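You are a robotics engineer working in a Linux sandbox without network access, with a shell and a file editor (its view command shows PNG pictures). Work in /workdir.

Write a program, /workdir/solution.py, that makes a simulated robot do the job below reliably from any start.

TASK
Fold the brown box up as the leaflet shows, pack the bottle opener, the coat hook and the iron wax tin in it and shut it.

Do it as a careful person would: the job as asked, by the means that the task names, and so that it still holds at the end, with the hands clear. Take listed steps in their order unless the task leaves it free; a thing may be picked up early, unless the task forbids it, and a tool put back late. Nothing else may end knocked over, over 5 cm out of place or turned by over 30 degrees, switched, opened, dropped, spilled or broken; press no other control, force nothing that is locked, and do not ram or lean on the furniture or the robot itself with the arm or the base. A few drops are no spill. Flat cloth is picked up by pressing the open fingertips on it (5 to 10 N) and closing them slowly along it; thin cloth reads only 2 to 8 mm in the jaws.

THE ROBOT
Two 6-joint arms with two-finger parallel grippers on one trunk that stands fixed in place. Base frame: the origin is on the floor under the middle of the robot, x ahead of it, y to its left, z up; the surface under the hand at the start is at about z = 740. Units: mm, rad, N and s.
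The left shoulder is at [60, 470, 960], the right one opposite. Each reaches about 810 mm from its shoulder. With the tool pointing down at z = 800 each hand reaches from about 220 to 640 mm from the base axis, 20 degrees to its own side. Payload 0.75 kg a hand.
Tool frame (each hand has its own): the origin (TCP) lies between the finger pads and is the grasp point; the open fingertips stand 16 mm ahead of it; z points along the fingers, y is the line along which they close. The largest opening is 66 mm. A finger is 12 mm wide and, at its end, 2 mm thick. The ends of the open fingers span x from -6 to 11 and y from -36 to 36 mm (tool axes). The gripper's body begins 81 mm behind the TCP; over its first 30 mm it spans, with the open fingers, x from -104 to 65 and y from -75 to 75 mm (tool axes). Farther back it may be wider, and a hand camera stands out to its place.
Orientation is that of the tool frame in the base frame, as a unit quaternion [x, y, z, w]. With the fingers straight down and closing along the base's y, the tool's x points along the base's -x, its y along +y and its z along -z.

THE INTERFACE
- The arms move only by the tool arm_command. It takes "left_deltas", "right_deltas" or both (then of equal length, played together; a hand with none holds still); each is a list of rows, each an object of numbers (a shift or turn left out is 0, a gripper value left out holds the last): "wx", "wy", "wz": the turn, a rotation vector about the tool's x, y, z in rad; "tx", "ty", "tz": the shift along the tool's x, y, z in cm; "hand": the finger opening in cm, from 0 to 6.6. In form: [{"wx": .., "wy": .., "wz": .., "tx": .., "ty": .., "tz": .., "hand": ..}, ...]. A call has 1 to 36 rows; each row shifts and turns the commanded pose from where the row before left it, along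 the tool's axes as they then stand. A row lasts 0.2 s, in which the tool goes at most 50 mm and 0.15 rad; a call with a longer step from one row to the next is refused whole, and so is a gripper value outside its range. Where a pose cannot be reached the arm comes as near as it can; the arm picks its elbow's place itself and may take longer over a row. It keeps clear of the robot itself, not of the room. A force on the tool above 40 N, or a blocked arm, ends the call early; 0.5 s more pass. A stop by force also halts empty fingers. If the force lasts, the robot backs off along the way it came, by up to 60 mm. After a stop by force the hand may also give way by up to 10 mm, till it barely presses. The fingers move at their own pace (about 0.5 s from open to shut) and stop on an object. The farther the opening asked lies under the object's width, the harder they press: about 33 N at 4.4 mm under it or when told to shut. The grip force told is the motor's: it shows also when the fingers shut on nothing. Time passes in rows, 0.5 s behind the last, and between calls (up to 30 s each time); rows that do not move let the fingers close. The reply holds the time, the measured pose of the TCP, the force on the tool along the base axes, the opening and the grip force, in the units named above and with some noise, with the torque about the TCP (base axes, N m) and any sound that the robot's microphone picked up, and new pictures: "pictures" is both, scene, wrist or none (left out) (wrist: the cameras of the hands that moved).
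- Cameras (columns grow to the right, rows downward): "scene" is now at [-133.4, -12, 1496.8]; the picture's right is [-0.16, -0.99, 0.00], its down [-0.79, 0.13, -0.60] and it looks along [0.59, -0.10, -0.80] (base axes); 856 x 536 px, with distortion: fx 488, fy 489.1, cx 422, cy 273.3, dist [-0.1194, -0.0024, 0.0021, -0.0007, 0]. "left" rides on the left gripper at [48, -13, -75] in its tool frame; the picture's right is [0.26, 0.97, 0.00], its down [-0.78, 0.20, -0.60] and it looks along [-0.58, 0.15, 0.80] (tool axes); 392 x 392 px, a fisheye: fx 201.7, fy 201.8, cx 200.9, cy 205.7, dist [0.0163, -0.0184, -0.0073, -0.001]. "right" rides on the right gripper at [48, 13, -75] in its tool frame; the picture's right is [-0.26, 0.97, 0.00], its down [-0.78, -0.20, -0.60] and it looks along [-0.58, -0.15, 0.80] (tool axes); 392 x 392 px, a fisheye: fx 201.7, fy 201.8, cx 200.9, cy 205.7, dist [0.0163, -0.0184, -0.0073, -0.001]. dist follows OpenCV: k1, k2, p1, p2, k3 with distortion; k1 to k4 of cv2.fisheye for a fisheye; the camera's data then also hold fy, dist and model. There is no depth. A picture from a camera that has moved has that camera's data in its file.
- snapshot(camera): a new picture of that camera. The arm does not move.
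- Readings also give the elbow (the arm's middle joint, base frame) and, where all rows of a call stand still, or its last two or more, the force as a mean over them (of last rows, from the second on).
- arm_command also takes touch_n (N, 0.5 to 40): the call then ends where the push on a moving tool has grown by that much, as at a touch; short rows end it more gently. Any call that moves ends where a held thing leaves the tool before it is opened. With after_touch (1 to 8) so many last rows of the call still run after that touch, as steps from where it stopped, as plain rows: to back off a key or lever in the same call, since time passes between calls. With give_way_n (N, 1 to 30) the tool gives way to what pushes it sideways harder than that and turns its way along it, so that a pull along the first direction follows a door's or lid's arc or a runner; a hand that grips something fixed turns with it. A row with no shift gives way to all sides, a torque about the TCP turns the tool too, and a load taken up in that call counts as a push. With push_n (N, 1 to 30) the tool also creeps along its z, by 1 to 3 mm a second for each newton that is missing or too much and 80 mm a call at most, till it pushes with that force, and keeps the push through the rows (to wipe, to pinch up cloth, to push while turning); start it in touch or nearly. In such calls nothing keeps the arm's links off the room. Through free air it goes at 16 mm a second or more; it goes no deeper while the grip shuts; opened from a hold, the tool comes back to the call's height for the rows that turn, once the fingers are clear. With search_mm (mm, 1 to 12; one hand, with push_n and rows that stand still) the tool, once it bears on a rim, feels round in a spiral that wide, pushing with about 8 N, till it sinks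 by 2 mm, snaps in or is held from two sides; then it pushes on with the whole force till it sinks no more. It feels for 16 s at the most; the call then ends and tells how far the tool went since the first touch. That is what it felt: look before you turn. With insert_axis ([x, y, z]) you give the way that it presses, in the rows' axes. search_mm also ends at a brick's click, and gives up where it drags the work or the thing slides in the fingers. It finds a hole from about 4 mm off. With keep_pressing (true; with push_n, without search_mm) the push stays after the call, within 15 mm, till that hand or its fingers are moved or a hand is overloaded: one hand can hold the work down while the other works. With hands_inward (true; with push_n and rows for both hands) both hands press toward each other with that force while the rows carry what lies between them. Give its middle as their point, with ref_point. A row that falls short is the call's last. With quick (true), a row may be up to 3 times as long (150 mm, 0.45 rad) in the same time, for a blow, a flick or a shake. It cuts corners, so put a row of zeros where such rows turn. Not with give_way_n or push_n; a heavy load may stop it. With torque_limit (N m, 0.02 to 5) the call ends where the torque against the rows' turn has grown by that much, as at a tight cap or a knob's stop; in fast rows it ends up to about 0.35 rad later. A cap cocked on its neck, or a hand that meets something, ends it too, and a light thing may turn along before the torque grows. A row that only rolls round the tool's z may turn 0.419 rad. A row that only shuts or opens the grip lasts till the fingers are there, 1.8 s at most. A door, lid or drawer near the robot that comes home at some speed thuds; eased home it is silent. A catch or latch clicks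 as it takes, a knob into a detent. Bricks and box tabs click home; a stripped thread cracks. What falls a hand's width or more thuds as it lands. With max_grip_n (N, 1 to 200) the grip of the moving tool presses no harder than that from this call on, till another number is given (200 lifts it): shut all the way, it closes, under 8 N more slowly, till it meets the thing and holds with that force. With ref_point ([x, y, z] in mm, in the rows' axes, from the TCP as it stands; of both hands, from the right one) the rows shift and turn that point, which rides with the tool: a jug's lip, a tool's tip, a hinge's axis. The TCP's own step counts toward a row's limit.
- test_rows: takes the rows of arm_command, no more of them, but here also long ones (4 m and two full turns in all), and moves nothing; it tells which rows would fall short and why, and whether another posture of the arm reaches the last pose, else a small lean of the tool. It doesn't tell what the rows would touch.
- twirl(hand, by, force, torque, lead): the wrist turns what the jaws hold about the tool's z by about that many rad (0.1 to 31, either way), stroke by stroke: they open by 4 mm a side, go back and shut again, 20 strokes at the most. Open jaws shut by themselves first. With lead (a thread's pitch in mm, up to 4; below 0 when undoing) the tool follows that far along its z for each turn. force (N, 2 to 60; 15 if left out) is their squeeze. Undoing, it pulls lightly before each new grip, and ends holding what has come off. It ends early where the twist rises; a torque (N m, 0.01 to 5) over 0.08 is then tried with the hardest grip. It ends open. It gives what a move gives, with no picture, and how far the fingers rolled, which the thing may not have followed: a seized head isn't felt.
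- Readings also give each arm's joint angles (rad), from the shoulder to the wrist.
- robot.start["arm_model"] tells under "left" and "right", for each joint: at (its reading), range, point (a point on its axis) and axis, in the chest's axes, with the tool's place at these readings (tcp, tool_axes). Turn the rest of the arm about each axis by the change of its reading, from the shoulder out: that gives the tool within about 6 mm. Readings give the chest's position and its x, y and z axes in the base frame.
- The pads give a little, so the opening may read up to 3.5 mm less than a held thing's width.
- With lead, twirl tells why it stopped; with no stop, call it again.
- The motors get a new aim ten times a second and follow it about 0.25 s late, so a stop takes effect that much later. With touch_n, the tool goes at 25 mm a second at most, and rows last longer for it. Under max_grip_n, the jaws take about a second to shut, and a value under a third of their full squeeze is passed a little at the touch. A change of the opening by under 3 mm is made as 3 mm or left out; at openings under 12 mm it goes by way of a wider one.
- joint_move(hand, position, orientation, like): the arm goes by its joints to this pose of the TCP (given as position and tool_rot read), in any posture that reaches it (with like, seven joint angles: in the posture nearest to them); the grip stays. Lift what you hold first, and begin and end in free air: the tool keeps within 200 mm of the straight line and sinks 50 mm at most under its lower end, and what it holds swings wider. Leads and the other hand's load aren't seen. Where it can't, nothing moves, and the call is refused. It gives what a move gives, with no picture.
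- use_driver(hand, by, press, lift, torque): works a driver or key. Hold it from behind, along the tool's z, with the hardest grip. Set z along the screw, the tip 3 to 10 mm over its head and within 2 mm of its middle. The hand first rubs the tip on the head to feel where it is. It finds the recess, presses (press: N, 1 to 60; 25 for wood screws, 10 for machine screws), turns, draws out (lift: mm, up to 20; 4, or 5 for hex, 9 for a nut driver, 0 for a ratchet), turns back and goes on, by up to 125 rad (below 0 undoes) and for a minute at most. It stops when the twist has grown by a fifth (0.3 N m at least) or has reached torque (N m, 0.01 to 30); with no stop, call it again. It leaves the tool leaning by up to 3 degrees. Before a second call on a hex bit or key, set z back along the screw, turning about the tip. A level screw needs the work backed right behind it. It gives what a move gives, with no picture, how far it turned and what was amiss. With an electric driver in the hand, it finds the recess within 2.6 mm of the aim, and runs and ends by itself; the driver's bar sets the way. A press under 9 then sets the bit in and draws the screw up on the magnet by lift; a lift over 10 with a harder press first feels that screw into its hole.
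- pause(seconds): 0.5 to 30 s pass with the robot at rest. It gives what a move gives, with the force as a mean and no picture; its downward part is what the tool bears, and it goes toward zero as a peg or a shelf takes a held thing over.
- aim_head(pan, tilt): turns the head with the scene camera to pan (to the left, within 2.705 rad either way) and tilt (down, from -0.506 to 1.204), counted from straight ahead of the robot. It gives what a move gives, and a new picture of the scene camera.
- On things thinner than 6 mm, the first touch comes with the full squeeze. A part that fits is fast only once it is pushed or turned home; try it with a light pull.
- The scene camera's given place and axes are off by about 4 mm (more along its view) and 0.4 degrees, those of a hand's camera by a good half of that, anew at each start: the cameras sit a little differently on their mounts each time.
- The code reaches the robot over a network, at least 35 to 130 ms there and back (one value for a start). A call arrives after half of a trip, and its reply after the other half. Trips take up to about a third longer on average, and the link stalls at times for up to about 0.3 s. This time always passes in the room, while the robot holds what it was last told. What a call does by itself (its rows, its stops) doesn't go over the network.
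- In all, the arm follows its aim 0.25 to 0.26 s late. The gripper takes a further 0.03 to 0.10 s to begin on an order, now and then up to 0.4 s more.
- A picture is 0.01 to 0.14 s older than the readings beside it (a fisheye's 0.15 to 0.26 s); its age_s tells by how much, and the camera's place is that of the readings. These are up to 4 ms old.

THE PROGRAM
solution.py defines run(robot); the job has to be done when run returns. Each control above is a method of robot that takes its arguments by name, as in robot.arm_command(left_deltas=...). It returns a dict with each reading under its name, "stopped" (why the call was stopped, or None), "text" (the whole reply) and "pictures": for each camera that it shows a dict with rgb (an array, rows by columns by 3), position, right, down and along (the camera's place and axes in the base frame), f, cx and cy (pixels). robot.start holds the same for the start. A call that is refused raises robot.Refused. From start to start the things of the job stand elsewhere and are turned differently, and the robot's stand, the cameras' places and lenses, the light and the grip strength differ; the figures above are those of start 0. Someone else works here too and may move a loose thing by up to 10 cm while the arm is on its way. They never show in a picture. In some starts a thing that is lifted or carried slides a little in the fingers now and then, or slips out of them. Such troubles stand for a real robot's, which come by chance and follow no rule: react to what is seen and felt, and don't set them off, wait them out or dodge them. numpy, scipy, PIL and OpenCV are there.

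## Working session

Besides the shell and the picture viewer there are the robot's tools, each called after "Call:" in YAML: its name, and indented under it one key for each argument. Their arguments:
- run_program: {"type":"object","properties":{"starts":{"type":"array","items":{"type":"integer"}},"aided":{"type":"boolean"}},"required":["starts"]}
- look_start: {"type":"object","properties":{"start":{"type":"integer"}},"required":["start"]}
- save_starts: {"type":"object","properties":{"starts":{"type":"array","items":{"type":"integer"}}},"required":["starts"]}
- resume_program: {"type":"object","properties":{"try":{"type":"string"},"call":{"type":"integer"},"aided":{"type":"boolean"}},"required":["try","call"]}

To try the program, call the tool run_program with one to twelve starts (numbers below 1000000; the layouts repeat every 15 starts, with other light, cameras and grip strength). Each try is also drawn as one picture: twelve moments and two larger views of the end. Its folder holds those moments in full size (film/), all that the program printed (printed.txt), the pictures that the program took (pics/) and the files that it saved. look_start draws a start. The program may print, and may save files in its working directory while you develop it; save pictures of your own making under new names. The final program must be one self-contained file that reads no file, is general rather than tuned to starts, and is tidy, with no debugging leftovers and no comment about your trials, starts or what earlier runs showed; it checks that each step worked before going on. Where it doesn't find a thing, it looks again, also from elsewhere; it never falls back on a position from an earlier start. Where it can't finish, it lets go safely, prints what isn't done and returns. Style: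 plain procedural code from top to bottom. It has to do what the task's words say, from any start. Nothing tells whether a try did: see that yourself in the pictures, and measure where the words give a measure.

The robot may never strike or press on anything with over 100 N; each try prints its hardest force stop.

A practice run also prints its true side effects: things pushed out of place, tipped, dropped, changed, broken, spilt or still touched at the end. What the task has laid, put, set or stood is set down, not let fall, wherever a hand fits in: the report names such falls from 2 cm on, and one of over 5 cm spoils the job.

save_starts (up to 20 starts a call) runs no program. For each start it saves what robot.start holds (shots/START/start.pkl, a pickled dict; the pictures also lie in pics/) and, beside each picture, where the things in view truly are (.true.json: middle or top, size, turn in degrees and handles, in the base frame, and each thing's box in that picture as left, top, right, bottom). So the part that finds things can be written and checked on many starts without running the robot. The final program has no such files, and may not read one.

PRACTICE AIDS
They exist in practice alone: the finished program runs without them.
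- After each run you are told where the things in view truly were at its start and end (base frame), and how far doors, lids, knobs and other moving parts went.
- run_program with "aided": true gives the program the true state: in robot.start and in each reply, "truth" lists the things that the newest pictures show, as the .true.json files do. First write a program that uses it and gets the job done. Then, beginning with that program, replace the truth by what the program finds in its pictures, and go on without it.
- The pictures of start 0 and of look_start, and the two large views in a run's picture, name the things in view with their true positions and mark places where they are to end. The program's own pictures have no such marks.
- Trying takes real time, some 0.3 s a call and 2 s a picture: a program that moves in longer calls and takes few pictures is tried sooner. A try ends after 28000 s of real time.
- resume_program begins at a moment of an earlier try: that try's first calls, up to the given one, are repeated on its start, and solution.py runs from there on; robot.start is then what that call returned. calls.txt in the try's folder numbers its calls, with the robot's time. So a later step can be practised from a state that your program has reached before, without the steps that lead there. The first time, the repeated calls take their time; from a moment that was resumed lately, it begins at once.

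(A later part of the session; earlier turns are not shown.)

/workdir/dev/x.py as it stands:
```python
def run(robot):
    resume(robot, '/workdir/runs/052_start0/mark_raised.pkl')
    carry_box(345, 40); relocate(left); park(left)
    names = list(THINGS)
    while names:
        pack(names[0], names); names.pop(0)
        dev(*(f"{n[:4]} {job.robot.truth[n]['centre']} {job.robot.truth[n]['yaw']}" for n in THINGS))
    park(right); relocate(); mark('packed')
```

```bash
cd /workdir && ls && wc -l src/*.py dev/*.py && cat dev/mk.sh && cat src/a_head.py src/b_arm.py
```

```text
__pycache__
dev
pics
runs
shots
solution.py
src
start0
    75 src/a_head.py
   237 src/b_arm.py
    84 src/c_box.py
   151 src/d_see.py
   122 src/e_prep.py
   136 src/f_fold.py
    57 src/g_shut.py
   192 src/h_pack.py
    48 dev/base.py
    13 dev/bear.py
    37 dev/cam.py
    94 dev/dry.py
    28 dev/e1.py
    38 dev/e2.py
    52 dev/fit0.py
    20 dev/fit1.py
    33 dev/fit2.py
    36 dev/fit3.py
     8 dev/fit4.py
    25 dev/fit5.py
    48 dev/fit6.py
    21 dev/geo.py
    21 dev/grip_view.py
    68 dev/harness.py
    16 dev/kept.py
    35 dev/kin.py
   126 dev/lib.py
    19 dev/mont.py
    25 dev/off.py
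    10 dev/plot.py
    16 dev/sysid.py
    26 dev/sysid2.py
    19 dev/t.py
    17 dev/tones.py
     8 dev/x.py
    30 dev/x_sysid.py
  1991 total
cd /workdir && cat src/[a-y]_*.py dev/harness.py ${1:-dev/x.py} > solution.py && python3 -m py_compile solution.py
"""Fold the brown mailer box as its leaflet shows, pack the three things in it and shut it.

Lengths are in mm and angles in degrees, but joint angles in rad. The box's frame has its origin on the
table under the middle of the floor; u runs along the front wall, away from the robot, and v toward the lid.
"""
from types import SimpleNamespace

import cv2
import numpy as np
from scipy.ndimage import map_coordinates
from scipy.spatial.transform import Rotation

TABLE = 740.0
CARD = 3.0
DOWN = np.diag([-1.0, 1.0, -1.0])

job = SimpleNamespace()
box = SimpleNamespace()
left = SimpleNamespace(name="left", side=1)
right = SimpleNamespace(name="right", side=-1)


class Trouble(Exception):
    """A step did not work."""


class Stopped(Trouble):
    """The robot ended a move early."""


# ---------------------------------------------------------------- geometry

def vec(*numbers):
    return np.array(numbers, float)


def spin(axis, rad):
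    c, s = np.cos(rad), np.sin(rad)
    i, j = (axis + 1) % 3, (axis + 2) % 3
    turn = np.eye(3)
    turn[i, i] = turn[j, j] = c
    turn[j, i], turn[i, j] = s, -s
    return turn


def about_x(degrees):
    return spin(0, np.radians(degrees))


def about_y(degrees):
    return spin(1, np.radians(degrees))


def about_z(degrees):
    return spin(2, np.radians(degrees))


def turned(degrees):
    """The rotation with this rotation vector."""
    return cv2.Rodrigues(np.radians(np.asarray(degrees, float)))[0]


def turn_between(axes, other):
    """The rotation vector (rad) from one orientation to another, in the first one's axes."""
    return Rotation.from_matrix(axes.T @ other).as_rotvec()


def blend(axes, other, part):
    return axes @ cv2.Rodrigues(part * turn_between(axes, other))[0]


def leaning(turn, to_x=0.0, to_y=0.0):
    """Fingers down and turned about the vertical, then the hand's top leant toward y and toward x."""
    return about_y(to_x) @ about_x(-to_y) @ about_z(turn) @ DOWN


# ---------------------------------------------------------------- the arms

ELBOW = vec(59.55, 0, 300)
UPPER_ARM, FOREARM, WRIST = np.linalg.norm(ELBOW), 300.0, 200.0
KINK = np.arctan2(ELBOW[0], ELBOW[2])
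TOOL_AXES = np.array([[0.0, 0, 1], [0, 1, 0], [-1, 0, 0]])
REACH = 597.0
STIFFNESS = vec(60, 265, 227, 15, 40, 10) * 1000     # N mm / rad
OPEN = 66.0
# An arm's errors: six joint zeros, the shoulder's place and lean, its camera's place and turn.
ERROR_SPREAD = vec(1, 0.8, 0.8, 3, 3, 3, 4, 4, 3, 0.3, 0.3, 1.5, 1.5, 1.5, 0.25, 0.25, 0.25)


def press(newtons):
    return vec(0, 0, -newtons)


def shoulder(arm):
    return vec(60, 470 * arm.side, 960)


def chain(q):
    """From the shoulder: the tool's place and axes, and a point and the axis of each joint."""
    waist = spin(2, q[0])
    upper = waist @ spin(1, q[1])
    fore = upper @ spin(1, q[2] - np.pi / 2)
    rolled = fore @ spin(0, q[3])
    hand = rolled @ spin(1, q[4]) @ spin(0, q[5])
    elbow = upper @ ELBOW
    wrist = elbow + FOREARM * fore[:, 0]
    points = np.array([np.zeros(3), np.zeros(3), elbow, wrist, wrist, wrist])
    axes = np.array([waist[:, 2], waist[:, 1], waist[:, 1], fore[:, 0], rolled[:, 1], hand[:, 0]])
    return wrist + WRIST * hand[:, 0], hand @ TOOL_AXES, points, axes


def unchain(place, axes):
    """The joint angles for a tool's pose given from the shoulder."""
    wrist = place - WRIST * axes[:, 2]
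    span = min(np.linalg.norm(wrist), UPPER_ARM + FOREARM - 0.01)
    waist = np.arctan2(wrist[1], wrist[0])
    elbow = KINK + np.arccos((span ** 2 - UPPER_ARM ** 2 - FOREARM ** 2) / (2 * UPPER_ARM * FOREARM))
    lift = (np.arctan2(np.hypot(wrist[0], wrist[1]), wrist[2]) - KINK
            - np.arccos((span ** 2 + UPPER_ARM ** 2 - FOREARM ** 2) / (2 * UPPER_ARM * span)))
    m = (spin(2, waist) @ spin(1, lift + elbow - np.pi / 2)).T @ axes @ TOOL_AXES.T
    return vec(waist, lift, elbow, np.arctan2(m[1, 0], -m[2, 0]), np.arccos(np.clip(m[0, 0], -1, 1)),
               np.arctan2(m[0, 1], m[0, 2]))


def told_pose(arm, q):
    """The tool's pose as the robot reckons it."""
    place, axes = chain(q)[:2]
    return place + shoulder(arm), axes


def true_pose(arm, q):
    place, axes = chain(q + np.radians(arm.error[:6]))[:2]
    lean = turned([*arm.error[9:11], 0])
    return shoulder(arm) + arm.error[6:9] + lean @ place, lean @ axes


def joints_for(arm, place, axes):
    """The joint readings at which the tool truly has this pose, or None if the arm cannot take it."""
    lean = turned([*arm.error[9:11], 0])
    place, axes = lean.T @ (place - shoulder(arm) - arm.error[6:9]), lean.T @ axes
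    q = unchain(place, axes) - np.radians(arm.error[:6])
    if np.linalg.norm(place - WRIST * axes[:, 2]) > REACH or abs(q[3]) > 2.2 or not 0.12 < q[4] < 2.15 or abs(q[5]) > 2.98:
        return None
    return q


def read_joints(arm):
    axes = Rotation.from_quat(job.reply[arm.name + "_tool_rot"]).as_matrix()
    return unchain(job.reply[arm.name + "_position"] - shoulder(arm), axes)


def read_gap(arm):
    return job.reply[arm.name + "_finger_gap"]


def fingertip(finger, gap):
    """In the tool's frame, the inner edge of a finger's end (finger -1 or 1) or the point between them (0)."""
    return vec(2.5, finger * gap / 2, 16)


def read_tip(arm, finger):
    place, axes = true_pose(arm, read_joints(arm))
    return place + axes @ fingertip(finger, read_gap(arm))


def tip_drop(axes):
    """How far the lowest corner of a leaning finger's end lies under its middle."""
    return 5.5 * abs(axes[2, 0]) + 2 * abs(axes[2, 1])


def tip_height(arm, q, finger, gap):
    place, axes = true_pose(arm, q)
    return (place + axes @ fingertip(finger, gap))[2] - tip_drop(axes) - TABLE


def home(arm):
    """Take the arm to its resting pose, from which its commanded pose is known."""
    place = vec(330, 400 * arm.side, 1000)
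    job.reply = job.robot.joint_move(hand=arm.name, position=place.tolist(), orientation=[0, 1, 0, 0])
    arm.command = place, DOWN
    arm.q = arm.aim = unchain(place - shoulder(arm), DOWN)
    arm.way, arm.trim, arm.push = np.zeros(6), np.zeros(3), np.zeros(3)
    arm.gap = read_gap(arm)


def softness(q, way, push, tip):
    """How far beyond q the joints' command has to lie: for the arm's weight, its friction and the push."""
    place, axes, points, joint_axes = chain(q)
    torque = lambda at, force: np.cross(joint_axes, at - points) @ force
    load = (torque(place - 108 * axes[:, 2], press(1)) + torque(points[3], press(0.56))
            + torque(points[2], press(0.94)) * vec(0, 1, 0, 0, 0, 0)) / 1000
    sag = vec(0, -1.7, -1.8, 0, 1.7, 0) - vec(0, 21.4, 19.5, 88, 62, 0) * load
    play = vec(5.7, 2.5, 6.3, 2, 1.3, 5) + vec(0, 11.2, 2.9, 0, 0, 0) * np.abs(load)
    return (sag + play * way) / 1000 + torque(place + axes @ tip, push) / STIFFNESS


def rows_to(arm, q, push, tip):
    """Rows that bring the soft joints to q while the tool's point `tip` presses with the force `push`."""
    place, axes = chain(q)[:2]
    aim = unchain(place + arm.trim, axes)
    arm.way = np.clip(arm.way + (aim - arm.aim) / 0.0007, -1, 1)
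    arm.q, arm.aim, arm.push = q, aim, push
    begin, end = arm.command, told_pose(arm, aim + softness(aim, arm.way, push, tip))
    count = 1 + int(max(np.linalg.norm(end[0] - begin[0]) / 49, np.linalg.norm(turn_between(begin[1], end[1])) / 0.147))
    rows = []
    for part in np.arange(1, count + 1) / count:
        place, axes = begin[0] + part * (end[0] - begin[0]), blend(begin[1], end[1], part)
        step = *turn_between(arm.command[1], axes), *(arm.command[1].T @ (place - arm.command[0]) / 10)
        rows.append(dict(zip(("wx", "wy", "wz", "tx", "ty", "tz"), map(float, step))))
        arm.command = place, axes
    return rows


def send(arm, rows, **options):
    for first in range(0, len(rows), 36):
        job.reply = job.robot.arm_command(**{arm.name + "_deltas": rows[first:first + 36]}, **options)
        if "left the tool" in (job.reply["stopped"] or "") and len(rows) - first <= 36:
            # Card slid out from between the fingers. That cut the call short and reset both arms' commands.
            for each in (left, right):
                job.robot.joint_move(hand=each.name, position=each.command[0].tolist(),
                                     orientation=Rotation.from_matrix(each.command[1]).as_quat().tolist())
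            job.reply = job.robot.arm_command(**{arm.name + "_deltas": [dict(hand=float(arm.gap) / 10), {}]})
        if job.reply["stopped"] or "measured one" in job.reply["text"] or "out of reach" in job.reply["text"]:
            arm.q = arm.aim = read_joints(arm)
            arm.command, arm.push, arm.trim = told_pose(arm, arm.q), np.zeros(3), np.zeros(3)
            raise Stopped(f"the {arm.name} arm was stopped on its way")


def learn_trim(arm):
    """After a move through free air: make up for a part of what the hand fell short."""
    short = chain(arm.q)[0] - chain(read_joints(arm))[0]
    arm.trim = arm.trim + 0.4 * np.clip(short, -3, 3)


def move(arm, *stops, finger=0, pace=10.0, **options):
    """Lead a fingertip in straight lines, `pace` mm to the row, through stops that give any of
    its place `at`, the tool's `axes`, the `gap` and the force `push`."""
    place, axes = true_pose(arm, arm.q)
    now = dict(at=place + axes @ fingertip(finger, arm.gap), axes=axes, gap=arm.gap, push=arm.push)
    poses = []
    for stop in stops:
        goal = {**now, **stop}
        count = 1 + int(max(np.linalg.norm(goal["at"] - now["at"]) / pace, abs(goal["gap"] - now["gap"]) / max(pace, 3.01),
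                            np.linalg.norm(turn_between(now["axes"], goal["axes"])) / min(0.125, 0.014 * pace)))
        for part in np.arange(1, count + 1) / count:
            at, gap, push = (now[key] + part * (goal[key] - now[key]) for key in ("at", "gap", "push"))
            axes = blend(now["axes"], goal["axes"], part)
            q = joints_for(arm, at - axes @ fingertip(finger, gap), axes)
            if q is None:
                raise Trouble(f"the {arm.name} hand cannot reach {at.round()}")
            poses.append((q, push, gap))
        now = goal
    rows, sent_gap = [], arm.gap
    for q, push, gap in poses:
        rows += rows_to(arm, q, push, fingertip(finger, gap))
    # The fingers are quicker than the arm, so they get their orders one row later.
    if now["gap"] != arm.gap:
        rows.append({})
    for row, (_, _, gap) in zip(rows[-len(poses):], poses):
        if gap != sent_gap and (min(abs(gap - now["gap"]), abs(gap - sent_gap)) >= 3 or gap == now["gap"]):
            row["hand"], sent_gap = float(gap) / 10, gap
    arm.gap = now["gap"]
    send(arm, rows, **options)


def swing(arm, at, axes, gap=None, finger=0):
    """Go through free air by the joints."""
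    gap = arm.gap if gap is None else gap
    begin, end = arm.q, joints_for(arm, at - axes @ fingertip(finger, gap), axes)
    if end is None:
        raise Trouble(f"the {arm.name} hand cannot reach {at.round()}")
    poses = [chain(begin + part * (end - begin))[:2] for part in np.linspace(0, 1, 11)]
    count = 1 + int(10 * max(max(np.linalg.norm(b[0] - a[0]) / 42, np.linalg.norm(turn_between(a[1], b[1])) / 0.135)
                             for a, b in zip(poses, poses[1:])))
    rows = []
    for part in [*np.arange(1, count) / count, 1 - 0.3 / count, 1]:
        rows += rows_to(arm, begin + part * (end - begin), np.zeros(3), np.zeros(3))
    if gap != arm.gap:
        rows[0]["hand"], arm.gap = float(gap) / 10, gap
    send(arm, rows)
    learn_trim(arm)


def least_lean(arm, poses, least=0):
    """The least lean toward the arm's own side at which it reaches all of poses(lean), each (fingertips' place, axes)."""
    for lean in range(least, 42, 2):
        if all(joints_for(arm, at - axes @ fingertip(0, 0) + vec(3, -5 * arm.side, 0), axes) is not None
               for at, axes in poses(lean * arm.side)):
            return lean * arm.side
    raise Trouble(f"the box is out of the {arm.name} hand's reach")


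def rise(arm, by, **stop):
    place, axes = true_pose(arm, arm.q)
    move(arm, dict(at=place + axes @ fingertip(0, 0) - by * axes[:, 2], push=np.zeros(3), **stop), pace=30)


def park(arm):
    swing(arm, vec(330, 400 * arm.side, 984), DOWN, OPEN)



def attempt(stroke, arm, *details):
    """Make a stroke; if the robot stops it, let go and take the hand away."""
    try:
        return stroke(arm, *details)
    except Stopped:
        dev("STOPPED")
        arm.gap = read_gap(arm)
        move(arm, dict(gap=min(arm.gap + 12, OPEN)))
        rise(arm, 100)
        home(arm)
```

```bash
cd /workdir && cat src/c_box.py src/d_see.py
```

```text
# ---------------------------------------------------------------- the box

HALF_LENGTH, HALF_WIDTH, WALL = 91.5, 76.6, 49.0
EAR_CREASE, WING_CREASE = 73.3, 87.0
LID_CREASE, FLAP_CREASE, TOP_CREASE, INNER_CREASE = 125.5, 268.5, -125.6, -132.4
SIDE_END, INNER_END, WING_END, FLAP_END = 140.0, -177.7, 126.8, 307.7


def make_panels():
    """For each panel: its parent, a point on its crease and the way across it, and its outline on the flat blank."""
    def both_halves(points):
        return points + [(-u, v) for u, v in points[::-1]]

    panels = {
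        "floor": (None, None, None, both_halves([(HALF_LENGTH, -HALF_WIDTH), (HALF_LENGTH, HALF_WIDTH)])),
        "front": ("floor", (0, -HALF_WIDTH), (0, -1), both_halves([(HALF_LENGTH, TOP_CREASE), (HALF_LENGTH, -HALF_WIDTH)])),
        "top": ("front", (0, TOP_CREASE), (0, -1), both_halves([(88, INNER_CREASE), (88, TOP_CREASE)])),
        "inner": ("top", (0, INNER_CREASE), (0, -1),
                  both_halves([(31.5, INNER_END), (33, -180.5), (67, -180.5), (68.5, INNER_END), (86, INNER_END), (88, INNER_CREASE)])),
        "back": ("floor", (0, HALF_WIDTH), (0, 1), both_halves([(HALF_LENGTH, HALF_WIDTH), (HALF_LENGTH, LID_CREASE)])),
        "lid": ("back", (0, LID_CREASE), (0, 1), both_halves([(WING_CREASE, LID_CREASE), (WING_CREASE, FLAP_CREASE)])),
        "flap": ("lid", (0, FLAP_CREASE), (0, 1), both_halves([(81, FLAP_CREASE), (70, FLAP_END)])),
    }
    for name, s in (("near", -1), ("far", 1)):
        side = [(HALF_LENGTH, -EAR_CREASE), (SIDE_END, -EAR_CREASE), (SIDE_END, EAR_CREASE), (HALF_LENGTH, EAR_CREASE)]
        ear = [(94.7, EAR_CREASE), (137.8, EAR_CREASE), (137.8, 110.5), (127.3, 130.3), (94.7, 130.3)]
        wing = [(WING_CREASE, 130), (105, 141.7), (118, 158.5), (WING_END, 177), (WING_END, 246.7), (WING_CREASE, 260)]
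        panels[name] = "floor", (s * HALF_LENGTH, 0), (s, 0), [(s * u, v) for u, v in side]
        panels[name + " wing"] = "lid", (s * WING_CREASE, 0), (s, 0), [(s * u, v) for u, v in wing]
        for end, t in (("front", -1), ("back", 1)):
            panels[f"{name} {end} ear"] = name, (0, t * EAR_CREASE), (0, t), [(s * u, t * v) for u, v in ear]
    return panels


def make_rims():
    """Points along the panels' outlines: the panel's number, the point, the way along, and whether it is a corner."""
    rows = []
    for number, (*_, outline) in enumerate(PANELS.values()):
        corners = np.array(outline, float)
        for a, b in zip(corners, np.roll(corners, -1, 0)):
            length = np.linalg.norm(b - a)
            for s in [0, *np.linspace(3, length - 3, max(0, int(length / 4) - 1))]:
                rows.append((number, *(a + (b - a) * s / length), *((b - a) / length), s == 0))
    rows = np.array(rows)
    return rows[:, 0].astype(int), rows[:, 1:3], rows[:, 3:5], rows[:, 5] > 0


PANELS = make_panels()
NUMBER = {name: number for number, name in enumerate(PANELS)}
RIM_PANEL, RIM_POINT, RIM_WAY, RIM_CORNER = make_rims()


def panel_frames(folds):
    """Axes and origins that take the flat blank's points to where its panels stand."""
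    axes, origins = [about_z(box.pose[2])], [vec(box.pose[0], box.pose[1], TABLE)]
    for (parent, crease, across, _), fold in zip(list(PANELS.values())[1:], folds[1:]):
        pivot, turn = vec(*crease, CARD / 2), turned(fold * vec(across[1], -across[0], 0))
        origins.append(origins[NUMBER[parent]] + axes[NUMBER[parent]] @ (pivot - turn @ pivot))
        axes.append(axes[NUMBER[parent]] @ turn)
    return np.array(axes), np.array(origins)


def rim_points():
    """The outlines' points on the card's outer and inner face, and their ways, in the base frame."""
    axes, origins = panel_frames(box.folds)
    axes = axes[RIM_PANEL]
    outer = origins[RIM_PANEL] + np.einsum("nij,nj->ni", axes[:, :, :2], RIM_POINT)
    return np.stack([outer, outer + CARD * axes[:, :, 2]]), np.einsum("nij,nj->ni", axes[:, :, :2], RIM_WAY)


def on_box(u, v, z):
    return vec(box.pose[0], box.pose[1], TABLE) + about_z(box.pose[2]) @ vec(u, v, z)


def box_axes(turn, to_u=0.0, to_v=0.0):
    return about_z(box.pose[2]) @ leaning(turn, to_u, to_v)



def on_panel(name, u, v, off, folds):
    """Where a point of the flat blank lies, `off` mm off the card's outer face, with these creases folded anew."""
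    axes, origins = panel_frames([folds.get(panel, fold) for panel, fold in zip(PANELS, box.folds)])
    return origins[NUMBER[name]] + axes[NUMBER[name]] @ vec(u, v, -off)

# ---------------------------------------------------------------- seeing

SCENE_SPREAD = vec(5, 5, 8, 0.5, 0.5, 0.5)


def make_view(picture, arm=None):
    """A picture with its camera, and maps of where it shows card and where the blue table."""
    smooth = cv2.GaussianBlur(picture["rgb"].astype(np.float32), (0, 0), 0.6)
    tone = (smooth[..., 0] - smooth[..., 2]) / (smooth[..., 0] + smooth[..., 2] + 20)
    bright = smooth.mean(2)
    return SimpleNamespace(
        arm=arm, q=read_joints(arm) if arm else None, rgb=smooth, tone=tone, bright=bright, card=(tone > 0.06) & (bright > 50),
        table=tone < -0.06 + 0.085 * np.clip((bright - 70) / 70, 0, 1),
        place=np.array(picture["position"], float), axes=np.array([picture[k] for k in ("right", "down", "along")], float).T,
        focal=vec(picture["f"], picture["fy"]), middle=vec(picture["cx"], picture["cy"]), lens=picture["dist"])


def look(*arms):
    """Views from the head and from these hands, once they are at rest."""
    job.reply = job.robot.pause(seconds=0.5)
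    return [make_view(job.robot.snapshot(camera=name)["pictures"][name], arm)
            for name, arm in [("scene", None)] + [(arm.name, arm) for arm in arms]]


def camera(view):
    """Where the view's camera truly was."""
    place, axes, error = view.place, view.axes, job.scene_error
    if view.arm:
        (told_place, told_axes), (tool_place, tool_axes) = told_pose(view.arm, view.q), true_pose(view.arm, view.q)
        turn = tool_axes @ told_axes.T
        place, axes, error = tool_place + turn @ (place - told_place), turn @ axes, view.arm.error[11:]
    return place + axes @ error[:3], axes @ turned(error[3:])


def project(view, points):
    place, axes = camera(view)
    local, k = (points - place) @ axes, view.lens
    if view.arm:
        radius = np.linalg.norm(local[..., :2], axis=-1, keepdims=True) + 1e-9
        angle = np.minimum(np.arctan2(radius, local[..., 2:]), 1.3)
        flat = local[..., :2] / radius * angle * np.polyval([k[3], k[2], k[1], k[0], 1], angle ** 2)
    else:
        x, y = local[..., 0] / local[..., 2], local[..., 1] / local[..., 2]
        r2 = np.minimum(x * x + y * y, 2.0)
        gain = np.polyval([k[4], k[1], k[0], 1], r2)
        flat = np.stack([x * gain + 2 * k[2] * x * y + k[3] * (r2 + 2 * x * x),
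                         y * gain + 2 * k[3] * x * y + k[2] * (r2 + 2 * y * y)], -1)
    return flat * view.focal + view.middle


def sample(image, pixels, order=0):
    return map_coordinates(image.astype(np.float32, copy=False), [pixels[..., 1], pixels[..., 0]], order=order)


def silhouette(view, pixels):
    """The part of the picture that the box should cover, from its outlines' pixels."""
    mask = np.zeros(view.tone.shape, np.uint8)
    for number in range(len(PANELS)):
        outer, inner = np.round(16 * pixels[:, RIM_PANEL == number]).astype(np.int32)
        for face in (outer, inner, (outer + inner) // 2):
            cv2.fillPoly(mask, [face.copy()], 1, shift=4)
    return mask


def match_rims(view, reach):
    """Where the box's silhouette meets the table, within `reach` pixels of where it should:
    the outline's points (face and number), the pixels found and the ways out of the box."""
    points, ways = rim_points()
    pixels = project(view, points)
    along = project(view, points[0] + ways) - pixels[0]
    out = along[:, ::-1] * vec(1, -1) / (np.linalg.norm(along, axis=1, keepdims=True) + 1e-9)
    mask, middle = silhouette(view, pixels), pixels.mean(0)
    clear = 2.5 + np.abs(((pixels[1] - middle) * out).sum(1, keepdims=True))
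    ahead, behind = sample(mask, middle + clear * out), sample(mask, middle - clear * out)
    number = np.nonzero((ahead != behind) & ~RIM_CORNER & (np.linalg.norm(along, axis=1) > 0.15))[0]
    out = (out * (behind - ahead)[:, None])[number]
    face = (((pixels[1] - pixels[0])[number] * out).sum(1) > 0).astype(int)
    steps = np.arange(-reach - 3, reach + 3.1, 0.5)
    line = pixels[face, number][:, None] + steps[:, None] * out[:, None]
    tone = sample(view.tone, line, 1)
    fall, steps = tone[:, 4:-6] - tone[:, 6:-4], steps[5:-5]
    edge = (tone[:, :-10] > 0.05) & (tone[:, :-10] - tone[:, 10:] > 0.09) & (sample(view.table, line[:, 10:]) > 0)
    best = np.argmax(edge * fall * (1 - 0.5 * np.abs(steps) / (reach + 1)), 1)
    rows = np.nonzero((best > 0) & (best < len(steps) - 1))[0]
    before, peak, after = (fall[rows, best[rows] + k] for k in (-1, 0, 1))
    shift = steps[best[rows]] + 0.5 * np.clip(0.5 * (before - after) / np.minimum(before - 2 * peak + after, -1e-6), -1, 1)
    return (face[rows], number[rows]), pixels[face, number][rows] + shift[:, None] * out[rows], out[rows]


def fit(views, unknowns, reaches, touches=()):
    """Adjust the unknowns, each (array, index, spread), till the box's silhouette fits the views and the
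    touches, each (arm, joints, finger, gap), lie on the card. Gives the number of outline points that fit."""
    spread = vec(*(unknown[2] for unknown in unknowns))
    change = np.zeros(len(unknowns))

    def misses():
        points = rim_points()[0]
        return np.concatenate([[tip_height(*touch) - CARD for touch in touches]] +
                              [((project(view, points[which]) - found) * out).sum(1)
                               for view, (which, found, out) in zip(views, matches)])

    for reach in reaches:
        matches = [match_rims(view, reach) for view in views]
        miss, slopes = misses(), []
        for array, index, _ in unknowns:
            array[index] += 0.01
            slopes.append((misses() - miss) / 0.01)
            array[index] -= 0.01
        slopes, step, scale = np.array(slopes), np.zeros(len(unknowns)), 0.2 + 0.15 * reach
        for _ in range(4):
            weight = 1 / (scale ** 2 + (miss + step @ slopes) ** 2) / 6
            weight[:len(touches)] = 8
            weighted = slopes * weight
            step = -np.linalg.solve(weighted @ slopes.T + np.diag(spread ** -2), weighted @ miss + change / spread ** 2)
        change += step
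        for (array, index, _), by in zip(unknowns, step):
            array[index] += by
    return int((np.abs(misses()) < 0.8).sum())


def unknown(array, spreads):
    return [(array, index, spread) for index, spread in enumerate(spreads)]


def from_above(view, image, step, height, area):
    """The picture laid on a level area (least and most x, least and most y), with rows along x, and each cell's place."""
    x, y = np.meshgrid(np.arange(*area[:2], step), np.arange(*area[2:], step), indexing="ij")
    places = np.stack([x, y, np.full(x.shape, height)], -1)
    return sample(image, project(view, places), 1), places


def find_blank(view):
    """Lay the flat blank's shape on the scene picture, and give the share of it that shows card."""
    step, size = 4.0, 81
    likeness, places = from_above(view, view.card.astype(np.float32) - view.table, step, TABLE + CARD, (60, 820, -560, 700))
    likeness = cv2.copyMakeBorder(likeness, size, size, size, size, cv2.BORDER_CONSTANT)
    best = -np.inf
    for turn in range(-90, 91, 3):
        shape = np.zeros((2 * size + 1, 2 * size + 1), np.uint8)
        for *_, outline in PANELS.values():
            corners = np.array(outline) @ about_z(turn)[:2, :2].T / step + size
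            cv2.fillPoly(shape, [np.round(corners[:, ::-1]).astype(np.int32, order="C")], 1)
        margin = cv2.dilate(shape, np.ones((9, 9), np.uint8)) - shape
        score = cv2.matchTemplate(likeness, shape.astype(np.float32) - margin, cv2.TM_CCORR) / (shape.sum() + margin.sum())
        cell = np.unravel_index(score.argmax(), score.shape)
        if score[cell] > best:
            best, box.pose = score[cell], vec(*places[cell][:2], turn)
    fit([view], unknown(box.pose, (10, 10, 5)), (8, 5, 4))
    return best
```

```bash
cd /workdir && cat src/e_prep.py src/f_fold.py
```

```text
# ---------------------------------------------------------------- getting ready

# Poses over the blank for the left hand (mirrored for the right): x, y, height, turn, lean toward x and y.
SURVEY = [(340, 160, 120, 80, 0, 8), (400, 110, 100, 20, -18, 20), (330, 40, 80, -40, 15, 10), (400, 200, 90, -90, 12, -10),
          (390, 60, 120, -140, -15, 26), (350, 130, 70, -190, 0, 0), (420, 150, 60, -100, -25, 6)]


def touch_card(arm, at, axes, finger):
    """Feel for the card with one fingertip."""
    swing(arm, at + vec(0, 0, 40), axes, OPEN, finger)
    move(arm, dict(at=at + vec(0, 0, 12)), finger=finger)
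    learn_trim(arm)
    for height in range(8, -14, -2):
        move(arm, dict(at=at + vec(0, 0, height)), finger=finger, pace=1.5)
        if read_tip(arm, finger)[2] - at[2] - height > 3:
            touch = arm, read_joints(arm), finger, read_gap(arm)
            rise(arm, 50)
            return touch
    raise Trouble(f"the {arm.name} hand does not feel the blank")


def survey(arm):
    """Learn where the hand truly is, from its camera's views of the flat blank and a touch."""
    views = look()
    for x, y, height, turn, to_x, to_y in SURVEY:
        at = vec(x, y if arm is left else 90 - 0.7 * y, TABLE + height)
        pose = lambda lean: [(at, leaning(turn * arm.side, to_x, lean))]
        swing(arm, *pose(least_lean(arm, pose, to_y))[0], OPEN)
        job.reply = job.robot.pause(seconds=0.5)
        views.append(make_view(job.robot.snapshot(camera=arm.name)["pictures"][arm.name], arm))
    rise(arm, 40)
    unknowns = unknown(arm.error, ERROR_SPREAD)
    if arm is left:
        unknowns += unknown(box.pose, (10, 10, 3)) + unknown(job.scene_error, SCENE_SPREAD)
    before = [array[index] for array, index, _ in unknowns]
    fit(views, unknowns, (30, 30, 22, 15, 10, 6, 4, 3, 2))
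    at = on_box(-50, 50 * arm.side, CARD)
    pose = lambda lean: [(at, box_axes(-90 * arm.side, 8, lean))]
    touch = touch_card(arm, *pose(least_lean(arm, pose))[0], arm.side)
    dev("touch", tip_height(*touch), arm.error, box.pose)
    count = fit(views, unknowns, (4, 3, 2, 2), [touch])
    dev("touch", tip_height(*touch), arm.error, box.pose, count)
    keep("survey_" + arm.name, (views, touch))
    park(arm)


def scan_fold(views, name, angles):
    """Take the angle of a crease at which the box's silhouette covers the most card and the least table."""
    scores = []
    for angle in angles:
        box.folds[NUMBER[name]] = angle
        points = rim_points()[0]
        masks = [silhouette(view, project(view, points)) > 0 for view in views]
        scores.append(sum(view.card[mask].sum() - view.table[mask].sum() for view, mask in zip(views, masks)))
    box.folds[NUMBER[name]] = angles[np.argmax(scores)]


def relocate(*arms, folds=(), reaches=(14, 9, 6, 4, 3, 2)):
    """Measure anew where the box stands and how far the named creases are folded."""
    views = look(*arms)
    count = fit(views, unknown(box.pose, (10, 10, 5)), reaches)
    if folds:
        for name in folds:
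            scan_fold(views, name, np.arange(0, 121, 4))
        count = fit(views, unknown(box.pose, (5, 5, 3)) + [(box.folds, NUMBER[name], 5) for name in folds], (5, 4, 3, 2))
    dev("seen", count, box.pose, *(f"{name}:{box.folds[NUMBER[name]]:.1f}" for name in folds))
    keep("seen", (views, box.pose, box.folds))
    return views


def hold_down(arm, u, v, turn, least, force=18, poses=(), height=CARD):
    """Press the fingertips on card that lies flat, and drag it through these poses of the box."""
    way = [vec(x, y, TABLE) + about_z(yaw) @ vec(u, v, height) for x, y, yaw in (box.pose, *poses)]
    axes = leaning(turn, 0, least_lean(arm, lambda lean: [(at, leaning(turn, 0, lean)) for at in way], least))
    way = [at + vec(0, 0, tip_drop(axes)) for at in way]
    swing(arm, way[0] + vec(0, 0, 90), axes, 4.0)
    move(arm, dict(at=way[0] + vec(0, 0, 12)), pace=20)
    learn_trim(arm)
    move(arm, dict(at=way[0]), dict(push=press(force)), pace=4)
    if poses:
        move(arm, *(dict(at=at) for at in way[1:]), pace=7)
        lag = (way[-1] - read_tip(arm, 0)) * vec(1, 1, 0)
        move(arm, dict(at=way[-1] + lag * 0.8), pace=5)
        box.pose = vec(*poses[-1])


def let_up(arm):
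    move(arm, dict(at=read_tip(arm, 0) + vec(0, 0, 4), push=press(0)))
    rise(arm, 90)


def slide_box(arm, *places):
    hold_down(arm, 0, 0, -90 * arm.side, 0, 10, [(x, y, box.pose[2]) for x, y in places])
    let_up(arm)


def square_box():
    """Turn the blank about its front wall, which the right hand holds, till it lies square to the robot."""
    pivot = on_box(0, -105, 0)
    poses = [(*(pivot + about_z(yaw) @ vec(0, 105, 0))[:2], yaw) for yaw in np.linspace(box.pose[2], 0, 6)[1:]]
    park(left)
    hold_down(right, 0, -105, -90, 10, 10)
    hold_down(left, 0, 190, 90, 0, 12, poses)
    let_up(left)
    let_up(right)
    park(right)

def carry_box(x, y):
    """Take the box by its near side, and slide it till it stands square at this place."""
    def grip(fold):
        return dict(at=on_panel("near", -HALF_LENGTH - 26, 0, -CARD / 2, dict(near=fold)), axes=box_axes(-90))

    begin = grip(fold_of("near"))
    swing(left, begin["at"] + vec(0, 0, 75), begin["axes"], 30.0)
    move(left, begin, pace=20)
    learn_trim(left)
    move(left, dict(gap=0.0), max_grip_n=15)
    box.pose = vec(x, y, 0)
    move(left, grip(90), pace=12)
    move(left, dict(gap=24.0))
    rise(left, 75)


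# ---------------------------------------------------------------- folding

def fold_of(name):
    return box.folds[NUMBER[name]]


def curl(arm, name, along, inset, stage, hold=8):
    """Pin the flat card `inset` mm inside a crease with one finger, take the edge beyond the crease with the other
    one and roll the hand: stage 0 lifts a flat panel, 1 bends it further, 2 squeezes it right over, 3 lays it flat."""
    _, crease, (du, dv), _ = PANELS[name]
    pin, turn, roll = -(du + dv), -90 * abs(du), (44, 46, 43, 34)[stage]
    at = on_box(crease[0] - inset * du + along * abs(dv), crease[1] - inset * dv + along * abs(du), CARD)

    inward = about_z(box.pose[2]) @ vec(-du, -dv, 0) * 2

    def rolled(angle, lean):
        return turned(about_z(box.pose[2]) @ vec(dv, -du, 0) * angle) @ box_axes(turn, -abs(lean * dv), lean * abs(du))

    lean = least_lean(arm, lambda lean: [(at - rolled(angle, lean) @ vec(0, 33 * pin, 0), rolled(angle, lean)) for angle in (-7.5, roll)])
    at[2] += 5.5 * np.sin(np.radians(abs(lean)))
    swing(arm, at + vec(0, 0, 85) - 3 * inward, rolled(5, lean), OPEN, pin)
    move(arm, dict(at=at + vec(0, 0, 8) - 3 * inward, axes=rolled(-2.5, lean)), finger=pin, pace=20)
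    learn_trim(arm)
    move(arm, dict(at=at + vec(0, 0, 4)), finger=pin, pace=4)
    move(arm, dict(at=at), dict(push=press(17)), finger=pin, pace=4)
    if stage == 0:
        # Roll the outer finger down onto the table, then back till it has just left it.
        angle, lowest = -2.5, np.inf
        while angle > -7 and read_tip(arm, -pin)[2] < lowest - 0.45:
            angle, lowest = angle - 1, read_tip(arm, -pin)[2]
            move(arm, dict(at=at, axes=rolled(angle, lean)), finger=pin)
        while angle < 0 and read_tip(arm, -pin)[2] < lowest + 0.25:
            angle, lowest = angle + 0.5, min(lowest, read_tip(arm, -pin)[2])
            move(arm, dict(at=at, axes=rolled(angle, lean)), finger=pin)
        dev("level", angle, read_tip(arm, -pin)[2] - lowest)
    move(arm, dict(push=press(17) + inward), finger=pin)
    if stage == 3:
        move(arm, *(dict(at=at, axes=rolled(angle, lean), gap=gap) for angle, gap in ((14, 60), (29, 52), (34, 41), (31, 29), (17, 21))),
             finger=pin, pace=4, max_grip_n=15)
    else:
        send(arm, [dict(hand=(inset + 18) / 10), {}, {}], max_grip_n=(9, 6, 6)[stage])
    for angle in ((10, 20, 30, roll), (roll / 2, roll), (roll / 2, roll), ())[stage]:
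        arm.gap = read_gap(arm)
        move(arm, dict(at=at, axes=rolled(angle, lean)), finger=pin, pace=(2.5, 3, 4)[stage])
        if stage == 0 and read_gap(arm) < inset + 26:
            break
    while stage == 2 and read_gap(arm) > 10.5:
        before = arm.gap = read_gap(arm)
        move(arm, dict(at=at, gap=max(before - 9, 7.5)), finger=pin, max_grip_n=10)
        if read_gap(arm) > before - 2:
            break
    job.reply = job.robot.pause(seconds=(1, 4, hold, hold)[stage])
    dev("held")
    gap = arm.gap = read_gap(arm)
    move(arm, dict(at=at, push=press(7)), dict(gap=OPEN), dict(axes=rolled(roll / 2, lean), at=at + vec(0, 0, 8), push=press(0)), finger=pin, pace=7)
    rise(arm, 90)
    return gap


def fold_over(name, along, length, goal, hold=8):
    """Curl a panel in strokes till it stays folded by `goal` degrees."""
    for _ in range(9):
        fold = fold_of(name)
        if fold >= goal:
            return
        stage = int(fold > 5) + int(fold > 24) + int(fold > 62 and goal > 85)
        inset = length + 6 if stage == 3 else min(60 - length * np.cos(np.radians(max(fold - 6, 0))), 22)
        attempt(curl, left, name, along, inset, stage, hold)
        relocate(left, folds=[name])
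    raise Trouble(f"the {name} panel does not stay folded")


def fold_ear(arm, s, t, furthest):
    """Take an ear between the fingers, turn it in far beyond square and let it set."""
    side = "far" if s > 0 else "near"
    name = f"{side} {'back' if t > 0 else 'front'} ear"
    first = {(1, 1): -90, (-1, 1): 90, (1, -1): 90, (-1, -1): -90}[s, t]

    def pose(angle, tilt, lean):
        at = on_panel(name, s * (HALF_LENGTH + 30), t * (EAR_CREASE + 42), -CARD / 2, {name: angle, side: tilt})
        return at, box_axes(first + s * t * angle, 0, lean)

    def reached(angle, tilt):
        return dict(zip(("at", "axes"), pose(angle, tilt, least_lean(arm, lambda lean: [pose(angle, tilt, lean)]))))

    begin = reached(fold_of(name), fold_of(side))
    tilt, rest = max(fold_of(side), 87), 0.63 * (furthest - 7)
    way = [reached(angle, tilt) for angle in np.linspace(fold_of(name), furthest, 11)]
    swing(arm, begin["at"] - 60 * begin["axes"][:, 2], begin["axes"], 30.0)
    move(arm, begin, pace=20)
    learn_trim(arm)
    move(arm, dict(gap=7.0), max_grip_n=10)
    move(arm, *way, pace=9)
    job.reply = job.robot.pause(seconds=8)
    dev("held")
    move(arm, *(reached(angle, tilt) for angle in np.linspace(furthest, rest, 6)[1:]), pace=9)
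    move(arm, dict(gap=20.0))
    rise(arm, 60)
    box.folds[NUMBER[name]] = rest


def reach_in(arm, at, axes, gap, finger, back):
    """Bring a fingertip down beside its place, `back` mm (box axes) from it, and then to it."""
    before = at + about_z(box.pose[2]) @ vec(*back)
    swing(arm, before + vec(0, 0, 85), axes, gap, finger)
    move(arm, dict(at=before + vec(0, 0, 8)), finger=finger, pace=20)
    learn_trim(arm)
    move(arm, dict(at=before), dict(at=at), finger=finger, pace=4)


def lock_front(arm):
    """Push the front wall upright with one finger, roll the inner wall over the ears with the other and squeeze them together."""
    lean = least_lean(arm, lambda lean: [(on_box(0, 12 - HALF_WIDTH, 15), box_axes(0, lean, 0))])
    angles = (14, 30, 45, 58, 72, 86)
    pushes = [on_panel("front", 0, -HALF_WIDTH - 40, 0, dict(front=angle)) for angle in angles]
    reach_in(arm, pushes[0], box_axes(0, 0, -45), OPEN, -1, (0, -34, 0))
    for at, angle in zip(pushes[1:], angles[1:]):
        move(arm, dict(at=at, push=2.2 * box_axes(0, 0, angle)[:, 2] * vec(-1, -1, -1)), finger=-1, pace=5)
    # The inner finger's way round the inner crease, as (v, height), the height of the outer one and the press.
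    for v, height, outer, force in ((-42, 78, 41, 0), (-42, 62, 39, 1), (-42, 50, 26, 4), (-43, 41, 18, 5), (-45, 30, 12, 5), (-45, 17, 7, 5),
                                    (-45, 4, 2, 5), (-54, 4, 3, 3)):
        span = vec(v + HALF_WIDTH + 2.5, height - outer)
        roll = np.degrees(np.arctan2(span[1], span[0]))
        move(arm, dict(at=on_box(0, -HALF_WIDTH - 2.5, outer), axes=box_axes(0, lean * (1 - roll / 45), -roll), gap=np.linalg.norm(span),
                       push=press(force) + about_z(box.pose[2]) @ vec(0, 1.5, 0) * (force > 0)), finger=-1, pace=4, max_grip_n=20)
    move(arm, dict(gap=4), max_grip_n=40)
    for roll in (8, 12, 16, 20, 10, 0, 6, 12, 0, 6):
        arm.gap = read_gap(arm)
        move(arm, dict(at=on_box(0, -HALF_WIDTH - 2.5, 3), axes=box_axes(0, lean, -roll), push=press(2)), finger=-1, pace=4)
    job.reply = job.robot.pause(seconds=2)
    dev("held")
    arm.gap = read_gap(arm)
    move(arm, dict(gap=min(arm.gap + 18, OPEN)))
    rise(arm, 80)
```

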